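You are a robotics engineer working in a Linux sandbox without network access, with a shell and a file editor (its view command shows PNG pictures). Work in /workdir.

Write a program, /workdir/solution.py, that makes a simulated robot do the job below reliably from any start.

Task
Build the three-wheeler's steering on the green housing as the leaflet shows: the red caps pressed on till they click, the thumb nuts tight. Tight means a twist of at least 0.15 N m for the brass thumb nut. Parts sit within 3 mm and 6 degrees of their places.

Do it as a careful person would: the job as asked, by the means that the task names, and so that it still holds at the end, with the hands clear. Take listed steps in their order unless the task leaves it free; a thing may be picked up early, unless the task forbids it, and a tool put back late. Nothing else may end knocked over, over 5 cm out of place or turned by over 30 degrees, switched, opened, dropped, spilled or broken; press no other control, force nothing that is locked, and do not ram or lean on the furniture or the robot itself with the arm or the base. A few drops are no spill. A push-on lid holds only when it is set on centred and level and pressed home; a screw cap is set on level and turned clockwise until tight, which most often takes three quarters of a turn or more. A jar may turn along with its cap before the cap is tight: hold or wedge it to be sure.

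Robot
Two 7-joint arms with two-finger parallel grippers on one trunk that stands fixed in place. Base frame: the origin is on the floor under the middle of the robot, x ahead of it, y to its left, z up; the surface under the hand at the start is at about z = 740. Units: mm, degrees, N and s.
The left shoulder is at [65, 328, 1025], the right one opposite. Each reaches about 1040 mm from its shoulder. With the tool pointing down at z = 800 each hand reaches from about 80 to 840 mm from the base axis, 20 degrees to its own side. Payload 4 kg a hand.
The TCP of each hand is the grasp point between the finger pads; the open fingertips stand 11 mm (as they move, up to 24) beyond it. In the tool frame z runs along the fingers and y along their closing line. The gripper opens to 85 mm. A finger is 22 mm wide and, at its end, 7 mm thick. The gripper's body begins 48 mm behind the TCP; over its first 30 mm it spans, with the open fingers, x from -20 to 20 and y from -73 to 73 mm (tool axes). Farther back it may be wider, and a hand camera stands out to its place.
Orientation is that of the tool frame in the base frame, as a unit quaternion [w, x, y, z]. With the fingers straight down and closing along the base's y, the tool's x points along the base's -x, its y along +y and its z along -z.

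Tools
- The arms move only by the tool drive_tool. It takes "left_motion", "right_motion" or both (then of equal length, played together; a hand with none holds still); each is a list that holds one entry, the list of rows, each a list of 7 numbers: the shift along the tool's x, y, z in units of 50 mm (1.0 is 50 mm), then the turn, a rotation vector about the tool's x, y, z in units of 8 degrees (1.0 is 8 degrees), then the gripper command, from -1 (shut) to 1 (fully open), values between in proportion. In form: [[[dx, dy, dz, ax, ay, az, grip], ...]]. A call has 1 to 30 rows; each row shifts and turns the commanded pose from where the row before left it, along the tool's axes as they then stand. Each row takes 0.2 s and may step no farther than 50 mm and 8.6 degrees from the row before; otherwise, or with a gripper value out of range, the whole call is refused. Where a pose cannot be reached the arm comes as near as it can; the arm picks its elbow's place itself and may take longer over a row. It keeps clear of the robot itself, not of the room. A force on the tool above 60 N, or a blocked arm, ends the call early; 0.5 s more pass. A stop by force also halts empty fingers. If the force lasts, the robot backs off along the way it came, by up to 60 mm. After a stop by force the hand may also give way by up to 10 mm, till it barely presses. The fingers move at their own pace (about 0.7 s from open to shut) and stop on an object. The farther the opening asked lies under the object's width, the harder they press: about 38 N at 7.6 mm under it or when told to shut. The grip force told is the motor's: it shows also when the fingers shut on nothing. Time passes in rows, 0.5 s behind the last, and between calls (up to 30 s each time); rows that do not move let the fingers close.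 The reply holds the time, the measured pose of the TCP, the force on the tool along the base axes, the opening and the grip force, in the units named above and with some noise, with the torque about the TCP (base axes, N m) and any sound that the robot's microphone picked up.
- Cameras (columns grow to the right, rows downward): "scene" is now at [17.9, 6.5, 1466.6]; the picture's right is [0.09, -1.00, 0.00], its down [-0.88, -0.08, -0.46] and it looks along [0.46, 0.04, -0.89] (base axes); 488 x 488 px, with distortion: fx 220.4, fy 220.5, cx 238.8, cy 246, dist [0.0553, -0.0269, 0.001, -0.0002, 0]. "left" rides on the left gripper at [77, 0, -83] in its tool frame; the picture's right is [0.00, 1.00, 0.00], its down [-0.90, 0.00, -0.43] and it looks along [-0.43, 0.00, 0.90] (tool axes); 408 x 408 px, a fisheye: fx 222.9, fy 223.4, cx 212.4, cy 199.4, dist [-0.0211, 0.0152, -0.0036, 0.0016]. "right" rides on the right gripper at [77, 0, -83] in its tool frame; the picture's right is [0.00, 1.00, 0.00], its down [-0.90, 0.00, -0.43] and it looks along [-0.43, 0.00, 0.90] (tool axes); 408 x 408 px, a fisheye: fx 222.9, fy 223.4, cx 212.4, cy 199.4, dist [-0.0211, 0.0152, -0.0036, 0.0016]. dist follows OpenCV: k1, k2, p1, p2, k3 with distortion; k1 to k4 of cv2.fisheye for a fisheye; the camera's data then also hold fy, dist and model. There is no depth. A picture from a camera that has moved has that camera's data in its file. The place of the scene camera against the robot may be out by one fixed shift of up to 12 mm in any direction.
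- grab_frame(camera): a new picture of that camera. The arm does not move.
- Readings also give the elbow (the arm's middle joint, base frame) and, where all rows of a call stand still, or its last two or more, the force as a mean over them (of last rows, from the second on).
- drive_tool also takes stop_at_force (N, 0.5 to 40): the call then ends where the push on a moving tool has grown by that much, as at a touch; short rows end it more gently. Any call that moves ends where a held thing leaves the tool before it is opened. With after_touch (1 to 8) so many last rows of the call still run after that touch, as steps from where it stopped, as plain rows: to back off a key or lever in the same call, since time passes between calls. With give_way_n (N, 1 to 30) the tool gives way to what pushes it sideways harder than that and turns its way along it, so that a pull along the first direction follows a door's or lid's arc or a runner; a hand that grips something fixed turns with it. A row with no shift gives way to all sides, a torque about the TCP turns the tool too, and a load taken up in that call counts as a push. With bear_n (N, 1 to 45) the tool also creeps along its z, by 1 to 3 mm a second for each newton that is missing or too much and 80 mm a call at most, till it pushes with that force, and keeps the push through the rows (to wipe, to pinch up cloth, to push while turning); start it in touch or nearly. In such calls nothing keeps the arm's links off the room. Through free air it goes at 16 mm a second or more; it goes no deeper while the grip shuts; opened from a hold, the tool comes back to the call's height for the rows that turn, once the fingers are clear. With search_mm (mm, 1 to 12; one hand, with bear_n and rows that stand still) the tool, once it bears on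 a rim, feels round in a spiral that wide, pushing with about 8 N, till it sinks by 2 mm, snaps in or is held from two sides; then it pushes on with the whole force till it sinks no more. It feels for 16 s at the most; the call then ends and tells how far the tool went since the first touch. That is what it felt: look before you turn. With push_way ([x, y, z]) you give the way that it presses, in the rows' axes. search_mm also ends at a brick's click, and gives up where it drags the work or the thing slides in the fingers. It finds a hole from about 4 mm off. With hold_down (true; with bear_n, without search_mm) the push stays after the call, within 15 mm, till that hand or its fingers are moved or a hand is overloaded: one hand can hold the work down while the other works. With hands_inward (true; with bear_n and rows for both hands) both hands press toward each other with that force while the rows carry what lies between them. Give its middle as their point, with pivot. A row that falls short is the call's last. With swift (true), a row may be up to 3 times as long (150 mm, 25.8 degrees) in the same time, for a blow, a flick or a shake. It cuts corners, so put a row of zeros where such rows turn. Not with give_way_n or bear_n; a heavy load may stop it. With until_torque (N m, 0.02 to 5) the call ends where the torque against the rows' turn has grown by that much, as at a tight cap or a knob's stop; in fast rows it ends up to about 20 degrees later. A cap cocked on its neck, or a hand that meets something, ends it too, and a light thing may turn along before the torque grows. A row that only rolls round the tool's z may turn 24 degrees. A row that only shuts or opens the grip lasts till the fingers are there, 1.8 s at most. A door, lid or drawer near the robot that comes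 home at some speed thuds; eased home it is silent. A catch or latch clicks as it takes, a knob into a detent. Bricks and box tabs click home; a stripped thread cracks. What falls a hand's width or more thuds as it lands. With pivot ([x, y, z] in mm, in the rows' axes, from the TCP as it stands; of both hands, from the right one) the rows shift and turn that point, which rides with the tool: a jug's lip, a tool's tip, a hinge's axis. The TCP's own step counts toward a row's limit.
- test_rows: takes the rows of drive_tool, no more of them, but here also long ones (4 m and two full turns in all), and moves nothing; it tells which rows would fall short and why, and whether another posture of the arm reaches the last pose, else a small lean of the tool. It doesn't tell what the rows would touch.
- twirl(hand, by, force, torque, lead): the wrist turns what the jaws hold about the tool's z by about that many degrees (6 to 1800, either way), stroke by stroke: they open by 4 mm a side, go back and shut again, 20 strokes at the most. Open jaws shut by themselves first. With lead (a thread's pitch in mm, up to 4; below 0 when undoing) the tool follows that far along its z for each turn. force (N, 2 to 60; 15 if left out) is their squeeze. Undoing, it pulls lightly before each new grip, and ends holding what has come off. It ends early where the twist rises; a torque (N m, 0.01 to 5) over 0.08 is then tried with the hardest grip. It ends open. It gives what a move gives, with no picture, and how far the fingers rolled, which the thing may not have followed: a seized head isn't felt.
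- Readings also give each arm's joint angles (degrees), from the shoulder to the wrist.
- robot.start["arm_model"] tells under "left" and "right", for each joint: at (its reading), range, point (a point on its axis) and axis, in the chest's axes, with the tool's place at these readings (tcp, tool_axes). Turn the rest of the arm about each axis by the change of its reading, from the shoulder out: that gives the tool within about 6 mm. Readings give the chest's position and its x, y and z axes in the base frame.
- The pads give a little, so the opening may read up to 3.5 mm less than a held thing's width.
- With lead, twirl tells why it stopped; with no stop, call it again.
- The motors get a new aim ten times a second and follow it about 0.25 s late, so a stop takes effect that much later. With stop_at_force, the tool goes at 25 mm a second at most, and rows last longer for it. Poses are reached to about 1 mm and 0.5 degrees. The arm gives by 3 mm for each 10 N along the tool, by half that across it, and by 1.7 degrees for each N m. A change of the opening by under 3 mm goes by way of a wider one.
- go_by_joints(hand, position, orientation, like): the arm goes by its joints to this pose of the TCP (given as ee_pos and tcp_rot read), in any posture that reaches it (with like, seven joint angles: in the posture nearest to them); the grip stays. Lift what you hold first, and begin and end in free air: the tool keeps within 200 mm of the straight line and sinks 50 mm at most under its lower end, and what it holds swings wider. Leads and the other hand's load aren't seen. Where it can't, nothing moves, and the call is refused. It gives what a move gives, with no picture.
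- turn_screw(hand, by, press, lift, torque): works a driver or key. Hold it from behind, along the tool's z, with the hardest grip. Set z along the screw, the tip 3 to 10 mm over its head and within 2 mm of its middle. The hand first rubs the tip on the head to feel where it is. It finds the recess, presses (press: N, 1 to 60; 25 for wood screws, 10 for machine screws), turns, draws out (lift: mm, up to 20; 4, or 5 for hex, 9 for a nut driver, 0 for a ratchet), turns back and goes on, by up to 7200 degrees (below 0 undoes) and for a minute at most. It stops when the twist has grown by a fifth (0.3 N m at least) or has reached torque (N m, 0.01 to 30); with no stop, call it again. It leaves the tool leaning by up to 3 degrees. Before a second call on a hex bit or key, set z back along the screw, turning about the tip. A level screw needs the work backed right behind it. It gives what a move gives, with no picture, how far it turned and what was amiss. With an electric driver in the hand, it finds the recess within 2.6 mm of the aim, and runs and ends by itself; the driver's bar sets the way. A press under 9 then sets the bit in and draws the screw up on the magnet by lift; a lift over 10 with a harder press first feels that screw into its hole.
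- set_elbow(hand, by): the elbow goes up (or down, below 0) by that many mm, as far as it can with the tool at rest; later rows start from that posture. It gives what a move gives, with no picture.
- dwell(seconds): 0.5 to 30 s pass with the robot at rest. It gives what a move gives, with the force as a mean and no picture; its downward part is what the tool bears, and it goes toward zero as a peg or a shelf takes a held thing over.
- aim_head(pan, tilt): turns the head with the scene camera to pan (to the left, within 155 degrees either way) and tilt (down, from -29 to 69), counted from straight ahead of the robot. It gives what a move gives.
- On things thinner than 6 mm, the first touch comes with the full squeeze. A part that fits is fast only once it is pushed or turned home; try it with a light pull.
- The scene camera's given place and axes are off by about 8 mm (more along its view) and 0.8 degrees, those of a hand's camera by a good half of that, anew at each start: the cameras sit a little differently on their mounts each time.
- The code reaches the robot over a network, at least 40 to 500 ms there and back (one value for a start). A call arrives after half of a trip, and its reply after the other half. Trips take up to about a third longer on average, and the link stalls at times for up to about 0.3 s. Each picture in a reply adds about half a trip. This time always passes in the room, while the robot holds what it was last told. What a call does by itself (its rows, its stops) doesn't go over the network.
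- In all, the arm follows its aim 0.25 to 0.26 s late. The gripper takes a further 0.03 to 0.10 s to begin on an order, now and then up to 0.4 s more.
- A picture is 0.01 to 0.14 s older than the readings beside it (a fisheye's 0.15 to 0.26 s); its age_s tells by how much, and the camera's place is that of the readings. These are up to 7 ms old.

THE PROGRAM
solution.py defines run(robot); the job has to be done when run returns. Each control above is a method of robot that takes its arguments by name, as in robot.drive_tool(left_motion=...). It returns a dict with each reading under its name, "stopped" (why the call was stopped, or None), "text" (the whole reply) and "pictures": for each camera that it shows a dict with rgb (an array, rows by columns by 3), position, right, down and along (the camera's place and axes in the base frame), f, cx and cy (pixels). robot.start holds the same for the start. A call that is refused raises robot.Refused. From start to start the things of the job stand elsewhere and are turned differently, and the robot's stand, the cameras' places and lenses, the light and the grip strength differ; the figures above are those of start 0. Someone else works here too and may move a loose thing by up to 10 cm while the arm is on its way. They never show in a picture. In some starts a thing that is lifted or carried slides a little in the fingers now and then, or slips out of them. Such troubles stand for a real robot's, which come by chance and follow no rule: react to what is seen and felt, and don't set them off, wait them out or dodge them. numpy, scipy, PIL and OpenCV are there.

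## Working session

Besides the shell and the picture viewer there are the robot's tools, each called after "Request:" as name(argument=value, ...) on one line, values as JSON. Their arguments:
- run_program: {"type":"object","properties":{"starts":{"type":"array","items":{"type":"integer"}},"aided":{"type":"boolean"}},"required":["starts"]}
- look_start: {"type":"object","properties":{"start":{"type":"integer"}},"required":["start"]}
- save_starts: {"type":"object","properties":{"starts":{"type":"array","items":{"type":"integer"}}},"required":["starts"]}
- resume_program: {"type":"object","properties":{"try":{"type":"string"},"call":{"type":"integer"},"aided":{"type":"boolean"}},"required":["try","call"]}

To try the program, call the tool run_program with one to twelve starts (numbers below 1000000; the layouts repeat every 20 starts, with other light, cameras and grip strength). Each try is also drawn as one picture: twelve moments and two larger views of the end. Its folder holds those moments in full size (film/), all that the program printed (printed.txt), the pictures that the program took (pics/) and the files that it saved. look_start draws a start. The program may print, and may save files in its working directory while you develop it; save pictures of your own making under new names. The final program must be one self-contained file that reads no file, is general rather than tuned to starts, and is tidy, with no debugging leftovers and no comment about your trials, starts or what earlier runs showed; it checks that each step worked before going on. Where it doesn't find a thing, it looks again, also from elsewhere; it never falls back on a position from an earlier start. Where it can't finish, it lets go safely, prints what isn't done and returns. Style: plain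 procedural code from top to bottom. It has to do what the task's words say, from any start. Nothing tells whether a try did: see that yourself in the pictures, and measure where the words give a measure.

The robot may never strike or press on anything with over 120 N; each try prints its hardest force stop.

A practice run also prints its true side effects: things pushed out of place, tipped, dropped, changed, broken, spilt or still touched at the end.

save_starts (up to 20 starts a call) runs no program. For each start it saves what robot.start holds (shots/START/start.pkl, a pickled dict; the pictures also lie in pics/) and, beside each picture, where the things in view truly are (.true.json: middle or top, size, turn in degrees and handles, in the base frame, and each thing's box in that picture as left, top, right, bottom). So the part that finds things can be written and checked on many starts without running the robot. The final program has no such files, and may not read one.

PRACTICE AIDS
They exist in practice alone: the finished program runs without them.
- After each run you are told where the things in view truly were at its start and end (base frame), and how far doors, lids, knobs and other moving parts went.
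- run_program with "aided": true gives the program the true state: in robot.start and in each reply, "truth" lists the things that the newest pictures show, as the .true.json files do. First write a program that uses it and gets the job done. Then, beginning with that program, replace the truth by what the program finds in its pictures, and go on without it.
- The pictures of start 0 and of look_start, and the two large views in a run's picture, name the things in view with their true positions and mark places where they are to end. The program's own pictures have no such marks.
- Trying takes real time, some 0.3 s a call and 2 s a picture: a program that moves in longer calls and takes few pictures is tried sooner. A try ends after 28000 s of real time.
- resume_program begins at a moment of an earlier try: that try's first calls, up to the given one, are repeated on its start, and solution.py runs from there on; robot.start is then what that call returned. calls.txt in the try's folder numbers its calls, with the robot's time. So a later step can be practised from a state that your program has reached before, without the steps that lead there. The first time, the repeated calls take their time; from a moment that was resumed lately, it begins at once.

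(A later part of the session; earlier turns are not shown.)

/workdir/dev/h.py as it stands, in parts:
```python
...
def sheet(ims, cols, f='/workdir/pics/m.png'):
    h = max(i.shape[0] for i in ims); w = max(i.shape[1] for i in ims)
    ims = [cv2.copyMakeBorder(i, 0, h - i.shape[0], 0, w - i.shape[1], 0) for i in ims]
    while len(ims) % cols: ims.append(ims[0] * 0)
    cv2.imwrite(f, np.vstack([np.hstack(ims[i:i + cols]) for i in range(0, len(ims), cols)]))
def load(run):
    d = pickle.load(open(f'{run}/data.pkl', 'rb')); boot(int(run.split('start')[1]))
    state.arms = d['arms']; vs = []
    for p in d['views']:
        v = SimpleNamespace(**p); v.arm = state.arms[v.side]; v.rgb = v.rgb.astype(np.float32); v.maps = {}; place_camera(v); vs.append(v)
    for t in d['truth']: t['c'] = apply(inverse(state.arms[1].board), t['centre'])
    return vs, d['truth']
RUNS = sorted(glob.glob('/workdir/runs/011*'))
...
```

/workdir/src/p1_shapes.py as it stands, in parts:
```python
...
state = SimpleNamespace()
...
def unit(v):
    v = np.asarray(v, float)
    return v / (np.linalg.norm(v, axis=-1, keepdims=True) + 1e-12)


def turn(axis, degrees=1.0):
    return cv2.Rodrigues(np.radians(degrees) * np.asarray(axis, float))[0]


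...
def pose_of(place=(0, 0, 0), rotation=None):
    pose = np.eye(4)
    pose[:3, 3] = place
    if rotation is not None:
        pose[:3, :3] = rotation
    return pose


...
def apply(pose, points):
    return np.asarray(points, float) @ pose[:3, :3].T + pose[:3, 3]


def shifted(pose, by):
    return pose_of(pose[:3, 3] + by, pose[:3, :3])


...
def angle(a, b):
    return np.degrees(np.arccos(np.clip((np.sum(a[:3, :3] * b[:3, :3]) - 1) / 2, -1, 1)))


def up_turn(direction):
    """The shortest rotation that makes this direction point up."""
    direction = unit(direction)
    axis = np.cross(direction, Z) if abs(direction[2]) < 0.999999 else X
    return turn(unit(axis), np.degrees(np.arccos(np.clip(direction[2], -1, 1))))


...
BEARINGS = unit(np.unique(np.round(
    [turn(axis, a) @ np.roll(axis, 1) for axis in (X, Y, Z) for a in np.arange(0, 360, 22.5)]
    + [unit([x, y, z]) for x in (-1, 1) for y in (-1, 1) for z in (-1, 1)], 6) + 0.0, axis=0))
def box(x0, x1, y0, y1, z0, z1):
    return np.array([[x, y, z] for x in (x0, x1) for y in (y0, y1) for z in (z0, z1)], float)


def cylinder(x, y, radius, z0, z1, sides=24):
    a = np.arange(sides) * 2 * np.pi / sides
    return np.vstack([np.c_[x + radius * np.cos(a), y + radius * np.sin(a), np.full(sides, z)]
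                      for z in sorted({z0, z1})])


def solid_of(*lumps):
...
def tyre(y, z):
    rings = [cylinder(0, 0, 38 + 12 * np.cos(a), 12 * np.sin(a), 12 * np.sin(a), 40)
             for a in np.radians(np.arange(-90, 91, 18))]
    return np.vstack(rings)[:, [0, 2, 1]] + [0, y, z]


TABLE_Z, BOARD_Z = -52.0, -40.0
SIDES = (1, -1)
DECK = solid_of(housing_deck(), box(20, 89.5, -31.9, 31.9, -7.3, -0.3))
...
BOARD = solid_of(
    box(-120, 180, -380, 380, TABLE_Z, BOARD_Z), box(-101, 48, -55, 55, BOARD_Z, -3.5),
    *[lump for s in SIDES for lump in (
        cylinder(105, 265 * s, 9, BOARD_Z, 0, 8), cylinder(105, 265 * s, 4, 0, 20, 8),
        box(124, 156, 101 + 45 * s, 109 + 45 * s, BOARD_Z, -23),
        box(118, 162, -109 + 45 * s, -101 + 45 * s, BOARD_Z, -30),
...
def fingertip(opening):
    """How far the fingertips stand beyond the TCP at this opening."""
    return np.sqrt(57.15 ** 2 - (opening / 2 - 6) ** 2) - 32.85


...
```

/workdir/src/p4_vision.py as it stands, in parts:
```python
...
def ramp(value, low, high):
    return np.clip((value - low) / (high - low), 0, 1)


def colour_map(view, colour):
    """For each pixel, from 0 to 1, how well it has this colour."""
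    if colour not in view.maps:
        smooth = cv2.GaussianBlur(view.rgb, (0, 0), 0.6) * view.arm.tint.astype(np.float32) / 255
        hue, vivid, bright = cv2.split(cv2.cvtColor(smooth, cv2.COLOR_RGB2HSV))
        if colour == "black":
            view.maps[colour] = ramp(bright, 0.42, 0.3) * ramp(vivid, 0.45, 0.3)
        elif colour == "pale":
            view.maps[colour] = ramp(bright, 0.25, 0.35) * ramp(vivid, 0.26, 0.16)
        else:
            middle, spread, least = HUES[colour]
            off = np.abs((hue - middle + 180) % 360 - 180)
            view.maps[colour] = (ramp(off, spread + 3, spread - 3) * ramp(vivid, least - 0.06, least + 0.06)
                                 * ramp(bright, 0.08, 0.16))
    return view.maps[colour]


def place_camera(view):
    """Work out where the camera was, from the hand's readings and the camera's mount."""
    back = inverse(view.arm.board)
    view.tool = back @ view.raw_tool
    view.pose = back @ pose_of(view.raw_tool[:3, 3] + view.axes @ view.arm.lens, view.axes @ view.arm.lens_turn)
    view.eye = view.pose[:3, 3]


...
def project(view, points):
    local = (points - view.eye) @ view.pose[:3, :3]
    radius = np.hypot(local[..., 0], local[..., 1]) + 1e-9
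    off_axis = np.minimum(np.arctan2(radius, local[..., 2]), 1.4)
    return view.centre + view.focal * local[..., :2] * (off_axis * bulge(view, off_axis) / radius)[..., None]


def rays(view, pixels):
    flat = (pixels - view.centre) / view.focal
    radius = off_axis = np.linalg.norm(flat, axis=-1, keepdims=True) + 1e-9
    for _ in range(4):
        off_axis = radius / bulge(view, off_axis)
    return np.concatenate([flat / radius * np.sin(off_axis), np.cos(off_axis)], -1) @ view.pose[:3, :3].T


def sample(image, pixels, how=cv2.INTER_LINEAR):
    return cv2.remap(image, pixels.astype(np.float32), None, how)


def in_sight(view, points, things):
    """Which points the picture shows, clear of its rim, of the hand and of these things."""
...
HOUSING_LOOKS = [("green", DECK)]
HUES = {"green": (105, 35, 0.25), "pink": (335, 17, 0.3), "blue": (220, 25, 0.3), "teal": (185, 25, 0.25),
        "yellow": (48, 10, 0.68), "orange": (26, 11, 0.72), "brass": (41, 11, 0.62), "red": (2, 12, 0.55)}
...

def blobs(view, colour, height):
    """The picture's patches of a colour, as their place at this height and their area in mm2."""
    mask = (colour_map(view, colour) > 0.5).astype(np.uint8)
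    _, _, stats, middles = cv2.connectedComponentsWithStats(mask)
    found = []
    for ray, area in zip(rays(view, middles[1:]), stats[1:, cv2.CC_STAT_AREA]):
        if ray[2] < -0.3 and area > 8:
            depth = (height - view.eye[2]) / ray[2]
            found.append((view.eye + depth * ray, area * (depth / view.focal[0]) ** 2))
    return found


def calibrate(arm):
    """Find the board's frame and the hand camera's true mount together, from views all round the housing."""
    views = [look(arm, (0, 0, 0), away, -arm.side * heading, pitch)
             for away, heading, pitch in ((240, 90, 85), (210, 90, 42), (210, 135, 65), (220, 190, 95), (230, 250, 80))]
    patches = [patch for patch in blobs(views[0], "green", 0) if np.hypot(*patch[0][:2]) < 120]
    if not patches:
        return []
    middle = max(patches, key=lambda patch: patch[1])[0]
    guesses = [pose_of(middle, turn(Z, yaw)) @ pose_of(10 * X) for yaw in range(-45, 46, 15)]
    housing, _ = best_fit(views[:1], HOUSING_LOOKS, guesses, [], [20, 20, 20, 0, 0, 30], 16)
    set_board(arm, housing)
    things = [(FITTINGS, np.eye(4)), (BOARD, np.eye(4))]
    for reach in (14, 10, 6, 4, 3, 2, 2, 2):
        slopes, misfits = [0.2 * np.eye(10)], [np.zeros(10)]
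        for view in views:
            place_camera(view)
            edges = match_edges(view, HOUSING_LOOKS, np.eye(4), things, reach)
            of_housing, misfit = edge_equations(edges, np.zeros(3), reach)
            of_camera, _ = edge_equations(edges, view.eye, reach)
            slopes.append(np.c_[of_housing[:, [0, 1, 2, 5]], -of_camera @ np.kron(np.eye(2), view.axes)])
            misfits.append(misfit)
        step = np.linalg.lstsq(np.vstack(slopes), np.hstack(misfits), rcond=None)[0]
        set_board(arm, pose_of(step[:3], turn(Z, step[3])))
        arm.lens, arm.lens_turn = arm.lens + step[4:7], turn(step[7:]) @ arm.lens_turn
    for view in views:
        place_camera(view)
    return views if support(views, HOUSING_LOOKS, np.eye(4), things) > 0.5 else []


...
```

View /workdir/pics/m.png

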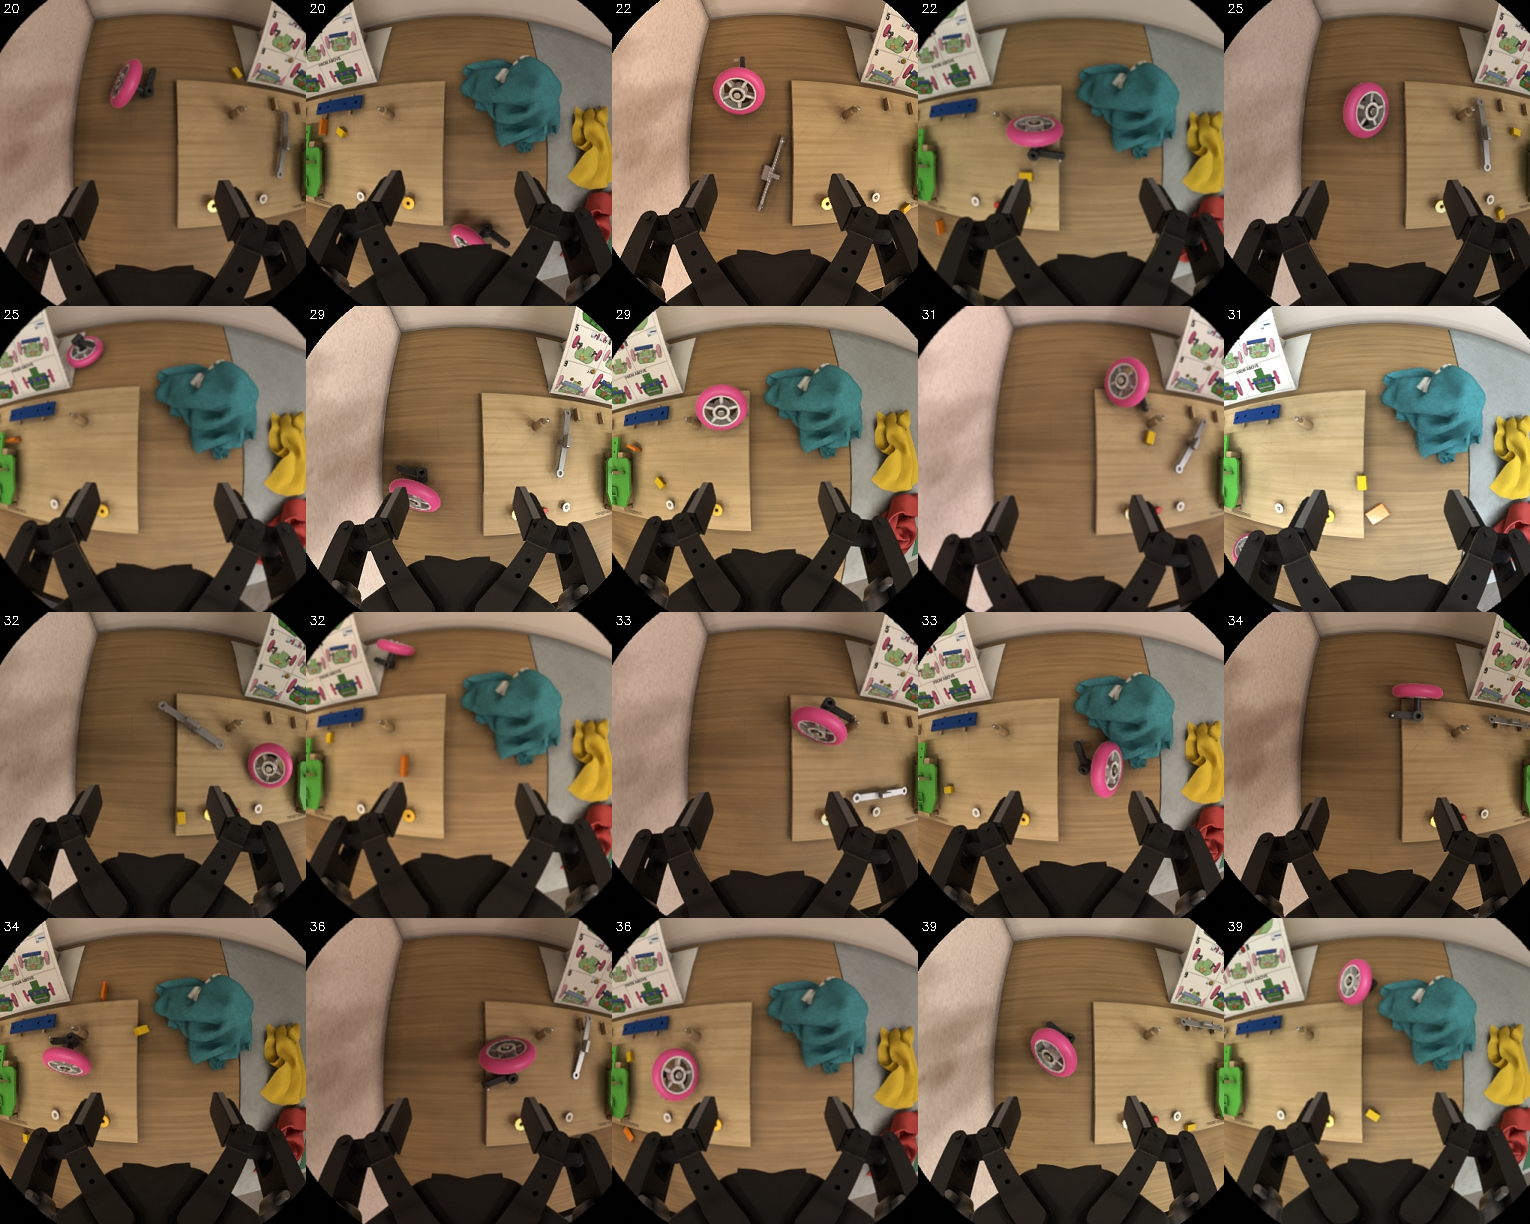

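View /workdir/pics/m2.png

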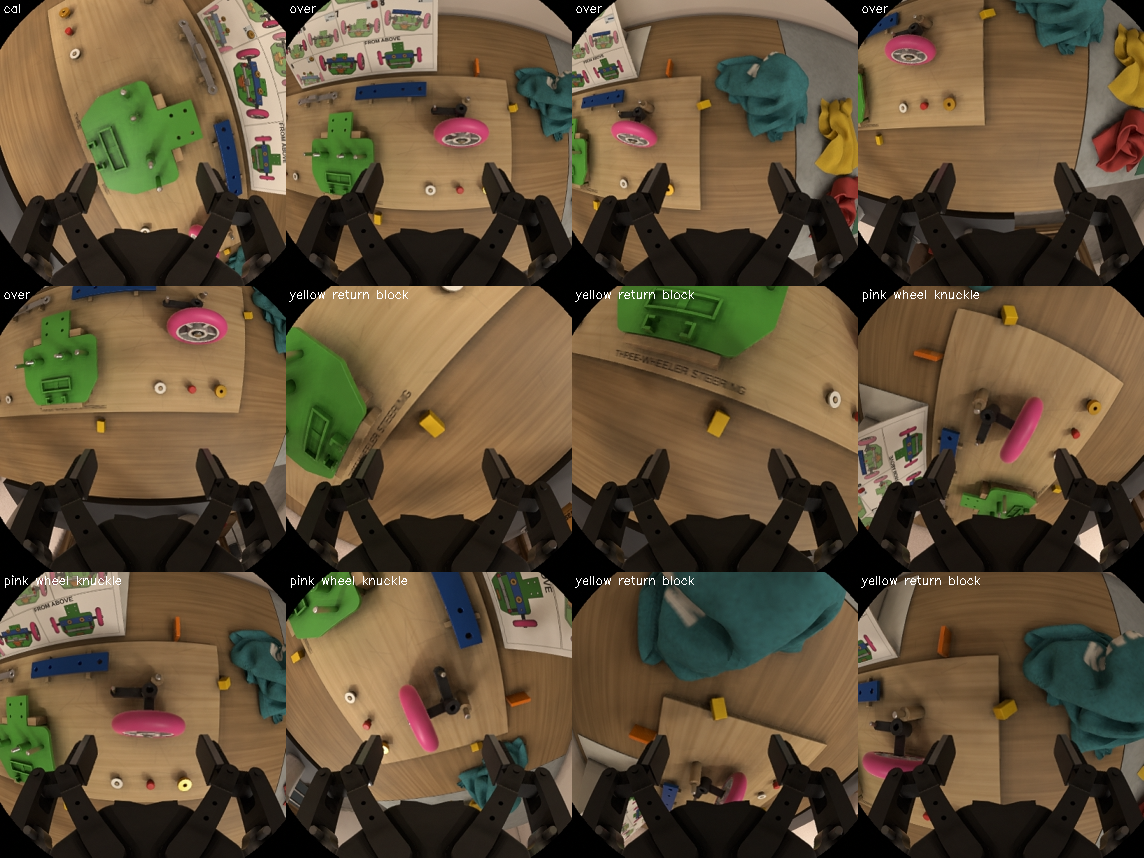

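```bash
cd /workdir && cat > dev/c4.py <<'E'
exec(open('dev/h.py').read())
import collections
S=collections.defaultdict(list)
g=np.array([[x,y,-40.] for x in range(-100,170,20) for y in list(range(-180,-100,15))+list(range(110,190,15))])
tb=np.array([[x,y,-52.] for x in range(-300,-130,30) for y in range(-500,500,60)])
for r in RUNS:
    vs,tr=load(r)
    for s,arm in state.arms.items():
        w=np.vstack([sample(v.rgb,project(v,g[in_sight(v,g,[(DECK,np.eye(4))])])[None])[0] for v in vs if v.side==s and v.tag=='cal'])
        w=np.median(w,0); arm.tint=np.array([150,125,92])/w; print(r[-2:],s,w,end=' | ')
    for v in vs:
        hsv=cv2.cvtColor(cv2.GaussianBlur(v.rgb,(0,0),.6)*v.arm.tint.astype(np.float32)/255,cv2.COLOR_RGB2HSV)
        def add(n,p):
            p=p[in_sight(v,p,[(DECK,np.eye(4))] if n!='deck' else [])&(np.linalg.norm(p-v.eye,axis=1)<420)]
            if len(p): S[n].append(sample(hsv,project(v,p)[None],cv2.INTER_NEAREST)[0])
        add('board',g); add('table',tb); add('deck',np.array([[-20,y,0.] for y in range(-70,71,10)]))
        for t in tr:
            n=t['name'].split()[-1]; c=t['c']
            if n in('bush','nut'): add(n,c+cylinder(0,0,7.5,2 if n=='bush' else 6,2 if n=='bush' else 6,8))
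            elif n=='rod': add(n,c+np.outer(np.arange(-55,56,10),turn(Z,t['yaw'])@X))
            elif n=='plate': add(n,c+np.outer([-50,-10,10,50],Y))
            elif n in('block','reflector','cap'): add(n,c+box(-1.5,1.5,-1.5,1.5,-2,2))
        if v.tag=='cal': S['finger'].append(hsv[370:380,200:210].reshape(-1,3))
print()
im=np.full((800,1400,3),255,np.uint8); cols=dict(board=(120,170,200),table=(40,80,120),deck=(0,160,0),bush=(200,200,0),nut=(200,0,200),rod=(0,0,0),plate=(255,0,0),block=(0,220,220),reflector=(0,120,255),cap=(0,0,255),finger=(150,150,150))
for n,l in S.items():
    a=np.vstack(l); a[:,0]=(a[:,0]+60)%360-60
    print(n,len(a),*[np.percentile(a[:,k],[2,10,50,90,98]) for k in range(3)])
    for h,s,v in a[::max(1,len(a)//1500)]:
        cv2.circle(im,(int((h+20)*7),int(790-s*780)),1,cols[n],-1) if h<80 else 0; cv2.circle(im,(int(720+v*450),int(790-s*780)),1,cols[n],-1)
cv2.imwrite('pics/m.png',im)
E
python3 dev/c4.py
```

```text
20 1 [125.32  98.63  70.5 ] | 20 -1 [144.5  114.52  85.94] | 22 1 [183.1  146.76 100.34] | 22 -1 [144.96 121.7   85.57] | 25 1 [152.32 126.36  91.75] | 25 -1 [151.   122.01  86.79] | 29 1 [191.72 161.56 116.8 ] | 29 -1 [166.22 136.47  94.34] | 31 1 [164.64 135.96 101.54] | 31 -1 [199.85 176.81 141.94] | 32 1 [142.14 115.19  82.34] | 32 -1 [160.5  123.94  85.67] | 33 1 [158.8  128.15  93.11] | 33 -1 [156.99 126.61  91.91] | 34 1 [152.9  121.25  82.61] | 34 -1 [145.5  113.45  78.84] | 36 1 [144.5  112.54  79.1 ] | 36 -1 [153.5  121.12  87.57] | 39 1 [184.25 155.92 110.31] | 39 -1 [176.25 148.2  103.87] | 
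board 28723 [ 28.17  33.49  35.58  40.02 219.39] [0.16 0.35 0.4  0.45 0.75] [0.26 0.39 0.6  0.71 0.77]
table 6186 [29.22 30.84 32.48 34.27 35.42] [0.36 0.39 0.44 0.48 0.52] [0.41 0.46 0.54 0.61 0.66]
deck 2658 [ 82.24 102.7  104.89 107.44 108.82] [0.28 0.42 0.55 0.63 0.65] [0.34 0.45 0.55 0.62 0.67]
bush 2675 [20.68 31.21 37.86 48.9  68.13] [0.02 0.07 0.12 0.17 0.22] [0.64 0.71 0.8  0.91 0.97]
block 2456 [40.89 43.34 45.34 46.95 48.74] [0.7  0.76 0.83 0.89 0.97] [0.37 0.56 0.75 0.84 0.89]
rod 1767 [ 14.1   20.54  28.05  40.6  188.05] [0.01 0.03 0.15 0.26 0.33] [0.26 0.3  0.43 0.62 0.9 ]
reflector 1090 [23.58 24.64 26.99 30.09 38.4 ] [0.16 0.62 0.84 0.93 0.96] [0.34 0.38 0.59 0.87 0.97]
cap 1977 [1.34 2.24 3.58 6.15 8.48] [0.51 0.56 0.72 0.78 0.84] [0.36 0.45 0.63 0.76 0.83]
finger 10000 [21.47 26.15 32.51 39.1  43.45] [0.12 0.19 0.27 0.38 0.45] [0.09 0.11 0.13 0.15 0.17]
plate 606 [215.9  216.93 218.43 219.95 222.54] [0.6  0.7  0.74 0.76 0.77] [0.29 0.33 0.38 0.49 0.75]
nut 1296 [35.26 36.37 40.17 58.25 68.95] [0.15 0.34 0.73 0.81 0.83] [0.44 0.55 0.73 0.98 1.03]
```

View /workdir/pics/m.png

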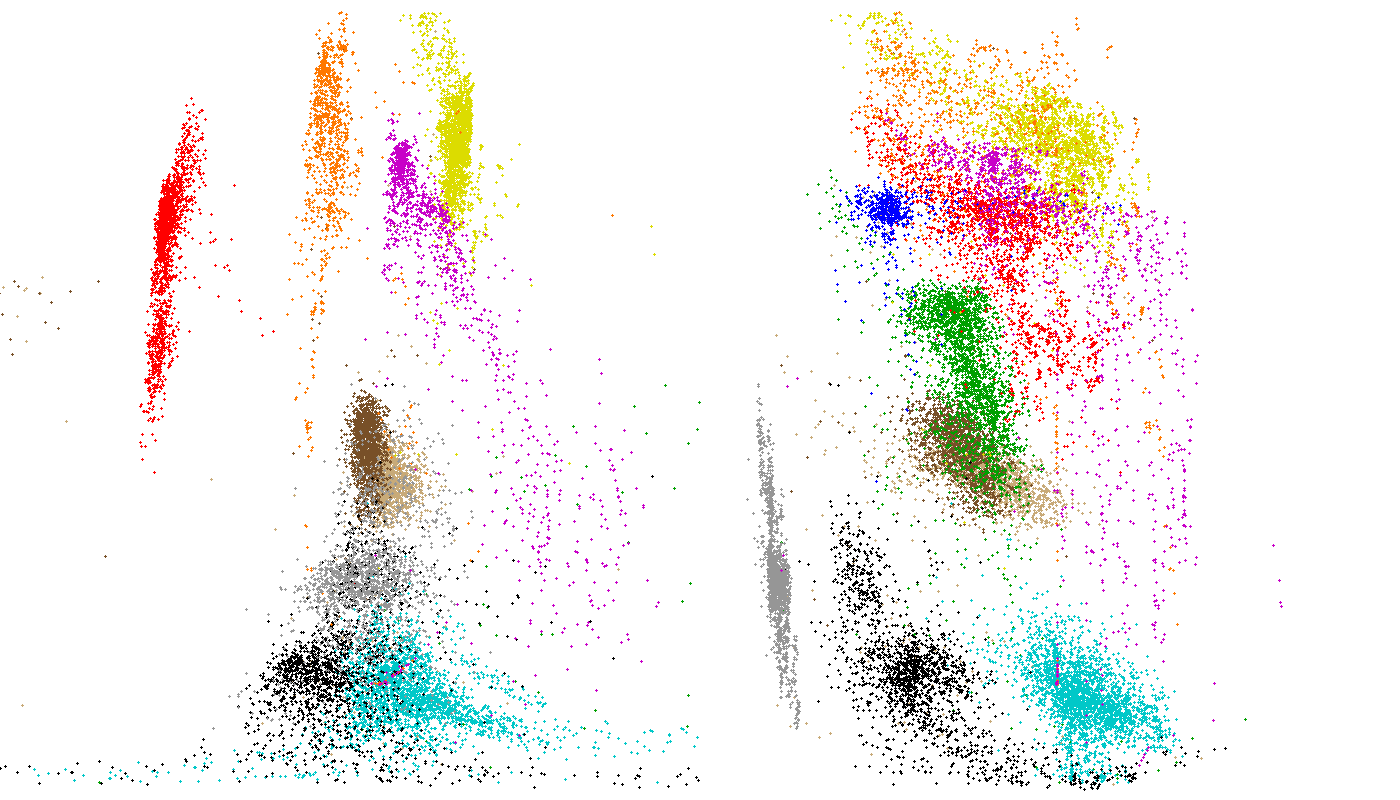

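```bash
cd /workdir && cat > src/p2_parts.py <<'E'
# ---------------------------------------------------------------- the parts

def grasps_at(tip, approach, closing, width, cost=0.0):
    """The two grasps, camera to either side, that put the middle of the fingertips at this point."""
    place = np.asarray(tip, float) - approach * fingertip(width)
    return [SimpleNamespace(pose=pose_of(place, np.array([np.cross(y, approach), y, approach]).T),
                            width=width, cost=cost) for y in (closing, -closing)]


def leaning_grasps(closing, width, floors, leans, slides=(0,), inset=4.0, cost=0.0):
    """Grasps from above, leaning about the closing line, whose pads reach down to one of the floors."""
    grasps = []
    for lean in sorted({s * lean for lean in leans for s in SIDES}):
        approach, across = turn(closing, lean) @ -Z, np.cross(closing, Z)
        edge = 11 * np.sign(lean) * turn(closing, lean) @ across
        corner = np.sign(lean) * np.interp(abs(lean), (0, 15, 45), (11, inset, 0)) * across
        for rank, floor in enumerate(floors):
            for slide in slides:
                grasps += grasps_at(corner + floor * Z + slide * across - edge, approach, closing, width,
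                                    cost + abs(lean) / 30 + 0.4 * rank + abs(slide) / 8)
    return grasps


def new_part(name, looks, solid, goal, entry, grasps, rests, turns, lean):
    """A part, as its colours with their outlines, its bulk and its place on the housing.

    It begins to go in `entry` above that place, held at most `lean` from the vertical. `rests`
    are its directions that can point up when it lies loose, `turns` leave it the same.
    """
    return SimpleNamespace(name=name, looks=looks, solid=solid, goal=pose_of(goal), entry=entry, grasps=grasps,
                           rests=rests, turns=np.array([pose_of(rotation=r) for r in turns]), lean=lean,
                           pose=None, hold=None, fitted=False)


HALF_TURNS = [np.eye(3), turn(Z, 180), turn(X, 180), turn(Y, 180)]
SPINS = [turn(Z, a) for a in range(0, 360, 15)]


def reflector():
    grasps = (leaning_grasps(Y, 40, (0.5, 4), (0, 15, 30), inset=6)
              + leaning_grasps(X, 7, (0.5, 4), (0, 15, 30, 45), (0, 10, -10), 9, cost=0.3))
    for height in (6, 9):
        approach = unit([1, 0, -1])
        grasps += grasps_at([2.5, 0, height] - 11 * unit([1, 0, 1]), approach, Y, 40, 5)
    return new_part("reflector", [("orange", solid_of(box(-3.2, 3.2, -19.4, 19.4, -13.5, 13.5)))],
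                    solid_of(box(-3.5, 3.5, -20, 20, -14, 14)), (-77.7, 0, 14), 12, grasps, (Z, X, Y), HALF_TURNS, 35)


def block(side):
    grasps = (leaning_grasps(Y, 26, (0.5,), (0, 15, 30, 45), (0, 5, -5), 7)
              + leaning_grasps(X, 16, (0.5,), (0, 15, 30, 45), (0, 6, -6), 9))
    return new_part("block", [("yellow", solid_of(box(-7.6, 7.6, -12.6, 12.6, -7.6, 7.6)))],
                    solid_of(box(-8, 8, -13, 13, -8, 8)), (-50, 18 * side, 8), 7, grasps, (Z, Y),
                    [turn(Y, a) @ half for a in (0, 90) for half in HALF_TURNS], 47)


def bush(side):
    grasps = leaning_grasps(Y, 20.5, (-1.2,), (0, 15, 45), inset=3)
    return new_part("bush", [("white", solid_of(cylinder(0, 0, 10.2, -1.9, 1.9)))],
                    solid_of(cylinder(0, 0, 10.3, -2, 2, 12)), (0, 68 * side, 2), 42, grasps, (Z, X),
                    [flip @ spin for flip in HALF_TURNS[::2] for spin in SPINS], 17)


def knuckle(side):
    wheel = tyre(48 * side, 12)
    body = [cylinder(0, 0, 10.5, 0, 24), box(-6.2, 6.2, 8 * side, 38 * side, 7.7, 16.3),
            np.vstack([cylinder(-50, 0, 6.8, 6.4, 13.4), box(-9, -8, -6.8, 6.8, 6.4, 13.4)])]
    pin = cylinder(-50, 0, 3, 13.4, 29, 12)
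    grasps = []
    for around in range(0, 360, 15):
        outward, sideways = turn(Y, around) @ Z, turn(Z, around) @ X
        for radius, cost in ((18, 0), (26, 0.5)):
            grasps += grasps_at([0, 48 * side, 12] + radius * outward, -outward, Y, 24, cost)
        if sideways[1] * side < -0.1:
            grasps += grasps_at(12 * Z - 9 * sideways, -sideways, Z, 24, 2)
            grasps += grasps_at([-29, 0, 10] - 5 * sideways, -sideways, Z, 7, 2)
    rests = [unit(up) * [1, side, 1] for up in ([0.03, 0.57, 0.82], [0.03, 0.57, -0.82], [-0.8, 0.6, 0], [0, -1, 0])]
    return new_part("knuckle", [("pink", solid_of(wheel)), ("black", solid_of(*body)), ("silver", solid_of(pin))],
                    solid_of(wheel[::2], *body, pin), (0, 68 * side, 4), 38, grasps, rests, [np.eye(3)], 62)


def rod():
    lumps = [box(-5, 5, -14, 14, 5, 20), box(-7, 7, -62, 62, 0, 5), box(-5, 5, -4, 4, -15, 0),
             cylinder(0, 68, 9.5, 0, 5), cylinder(0, -68, 9.5, 0, 5)]
    grasps = (leaning_grasps(X, 10, (7,), (0, 15, 30, 45), inset=9)
              + leaning_grasps(Y, 28, (7, 10), (0, 15, 30, 45, 60), inset=5, cost=0.5))
    return new_part("rod", [("silver", solid_of(*lumps))], solid_of(*lumps), (-50, 0, 18), 15, grasps,
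                    (Z, unit([1, 0, -0.29]), unit([1, 0, 0.25]), -Z), HALF_TURNS[:2], 32)


def cap(side):
    grasps = leaning_grasps(Y, 15, (-4, -2), (0, 15, 45))
    return new_part("cap", [("red", solid_of(cylinder(0, 0, 7.2, -5.5, 5.5)))],
                    solid_of(cylinder(0, 0, 7.4, -6, 6, 12)), (-50, 68 * side, 29), 10, grasps, (Z, X, -Z), SPINS, 2)


def plate():
    grasps = leaning_grasps(X, 32, (-2.8,), (0, 15, 30, 45), inset=10)
    return new_part("plate", [("blue", solid_of(box(-15.7, 15.7, -81.7, 81.7, -3.8, 3.8)))],
                    solid_of(box(-16, 16, -82, 82, -4, 4)), (0, 0, 32.7), 18.5, grasps, (Z, X), HALF_TURNS, 47)


def nut(side):
    lumps = [cylinder(0, 0, 12.2, -2.2, 6.3), cylinder(0, 0, 7, -6.3, -2.2)]
    grasps = leaning_grasps(Y, 24, (-2.3,), (0, 15, 45))
    return new_part("nut", [("brass", solid_of(*lumps))], solid_of(*lumps), (0, 32 * side, 43), 10.5, grasps,
                    (Z, X, -Z), SPINS, 2)


def leaflet_order():
    return [reflector(), *map(block, SIDES), *map(bush, SIDES), *map(knuckle, SIDES), rod(),
            *map(cap, SIDES), plate(), *map(nut, SIDES)]


def middle_of(part):
    return apply(part.pose, part.looks[0][1].middles[0])


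def ground(place):
    """The height of what would bear a small thing put down here."""
    top = TABLE_Z
    for bounds in np.vstack([BOARD.bounds, DECK.bounds]):
        height = bounds[BEARINGS[:, 2].argmax()]
        if (BEARINGS @ [place[0], place[1], height - 1] <= bounds).all():
            top = max(top, height)
    return top


def resting(part, up, yaw, place):
    """The part's pose when it lies with this side up and its middle over this place on the ground."""
    pose = pose_of(rotation=turn(Z, yaw) @ up_turn(up))
    middle = apply(pose, part.looks[0][1].middles[0])
    return shifted(pose, place - np.array([*middle[:2], apply(pose, part.solid.points)[:, 2].min()]))


E
python3 - <<'E'
s=open('/workdir/src/p4_vision.py').read()
old=s[s.index('def colour_map'):s.index('def place_camera')]
new='''HUES = {"green": (105, 35, 0.25), "pink": (335, 17, 0.3), "blue": (220, 22, 0.3), "teal": (185, 22, 0.3),
        "yellow": (47, 10, 0.61), "orange": (25, 10, 0.6), "brass": (42, 11, 0.58), "red": (3, 12, 0.4)}


def colour_map(view, colour):
    """For each pixel, from 0 to 1, how well it has this colour."""
    if colour not in view.maps:
        smooth = cv2.GaussianBlur(view.rgb, (0, 0), 0.6) * view.arm.tint.astype(np.float32) / 255
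        hue, vivid, bright = cv2.split(cv2.cvtColor(smooth, cv2.COLOR_RGB2HSV))
        if colour == "black":
            share = ramp(bright, 0.3, 0.2) * ramp(vivid, 0.55, 0.4)
        elif colour == "silver":
            share = ramp(bright, 0.2, 0.27) * ramp(vivid + 0.2 * bright, 0.43, 0.35)
        elif colour == "white":
            share = ramp(bright, 0.35, 0.5) * ramp(vivid, 0.31, 0.22)
        else:
            middle, spread, least = HUES[colour]
            off = np.abs((hue - middle + 180) % 360 - 180)
            share = ramp(off, spread + 3, spread - 3) * ramp(vivid, least - 0.06, least + 0.06) * ramp(bright, 0.1, 0.18)
            if colour in ("orange", "brass"):
                share = np.maximum(share, ramp(bright, 0.78, 0.86) * ramp(vivid, 0.14, 0.24) * (off < 35))
        view.maps[colour] = share.astype(np.float32)
    return view.maps[colour]


'''
s=s.replace(old,new)
s=s.replace(s[s.index('HUES = {"green": (105, 35, 0.25), "pink": (335, 17, 0.3), "blue": (220, 25'):s.index('LEVEL =')],'')
old=s[s.index('def blobs'):s.index('def calibrate')]
new='''def patches(view, colour, mask=True):
    """The picture's patches of a colour, as the ray through each one's middle and its solid angle."""
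    _, _, stats, middles = cv2.connectedComponentsWithStats(((colour_map(view, colour) > 0.5) & mask).astype(np.uint8))
    return [(ray, area / view.focal[0] ** 2) for ray, area in zip(rays(view, middles[1:]), stats[1:, cv2.CC_STAT_AREA])
            if ray[2] < -0.4 and area > 12]


def at_height(view, ray, height):
    return view.eye + ray * (height - view.eye[2]) / ray[..., 2:]


def balance_colours(arm, views):
    """Take the board's bare wood as the measure of this camera's brightness and colour cast."""
    wood = np.array([[x, y * s, BOARD_Z] for x in range(-100, 170, 20) for y in range(105, 185, 15) for s in SIDES])
    seen = [sample(view.rgb, project(view, wood)[None])[0][in_sight(view, wood, [(DECK, np.eye(4))])] for view in views]
    arm.tint = np.array([150, 125, 92]) / np.median(np.vstack(seen), axis=0)
    for view in views:
        view.maps.clear()


'''
s=s.replace(old,new)
s=s.replace('''    patches = [patch for patch in blobs(views[0], "green", 0) if np.hypot(*patch[0][:2]) < 120]
    if not patches:
        return []
    middle = max(patches, key=lambda patch: patch[1])[0]
''','''    balance_colours(arm, views)
    green = patches(views[0], "green")
    if not green:
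        return []
    middle = at_height(views[0], max(green, key=lambda patch: patch[1])[0], 0)
''')
open('/workdir/src/p4_vision.py','w').write(s)
s=open('/workdir/dev/h.py').read()
s=s.replace("    for t in d['truth']: t['c']","    for a in state.arms.values(): balance_colours(a, [v for v in vs if v.arm is a and v.tag == 'cal'])\n    for t in d['truth']: t['c']")
open('/workdir/dev/h.py','w').write(s)
E
cat > dev/c5.py <<'E'
exec(open('dev/h.py').read())
ims=[]
C=dict(green=(0,160,0),white=(255,255,255),silver=(130,130,130),blue=(255,0,0),yellow=(0,220,0),brass=(220,0,0),orange=(0,120,255),red=(0,0,255),pink=(200,80,255),teal=(160,160,0),black=(80,0,80))
def cm(v): return np.clip(sum(colour_map(v,c)[...,None]*np.array(k) for c,k in C.items()),0,255).astype(np.uint8)
for i in (1,3,4,8):
    vs,tr=load(RUNS[i]); o=[v for v in vs if v.tag=='over']
    ims+=[cm(o[0]),cm(o[4]),cm([v for v in vs if 'rod' in v.tag][0]),cm([v for v in vs if 'knu' in v.tag][-1])]
sheet(ims,4)
E
python3 dev/c5.py
```

```text
(no output)
```

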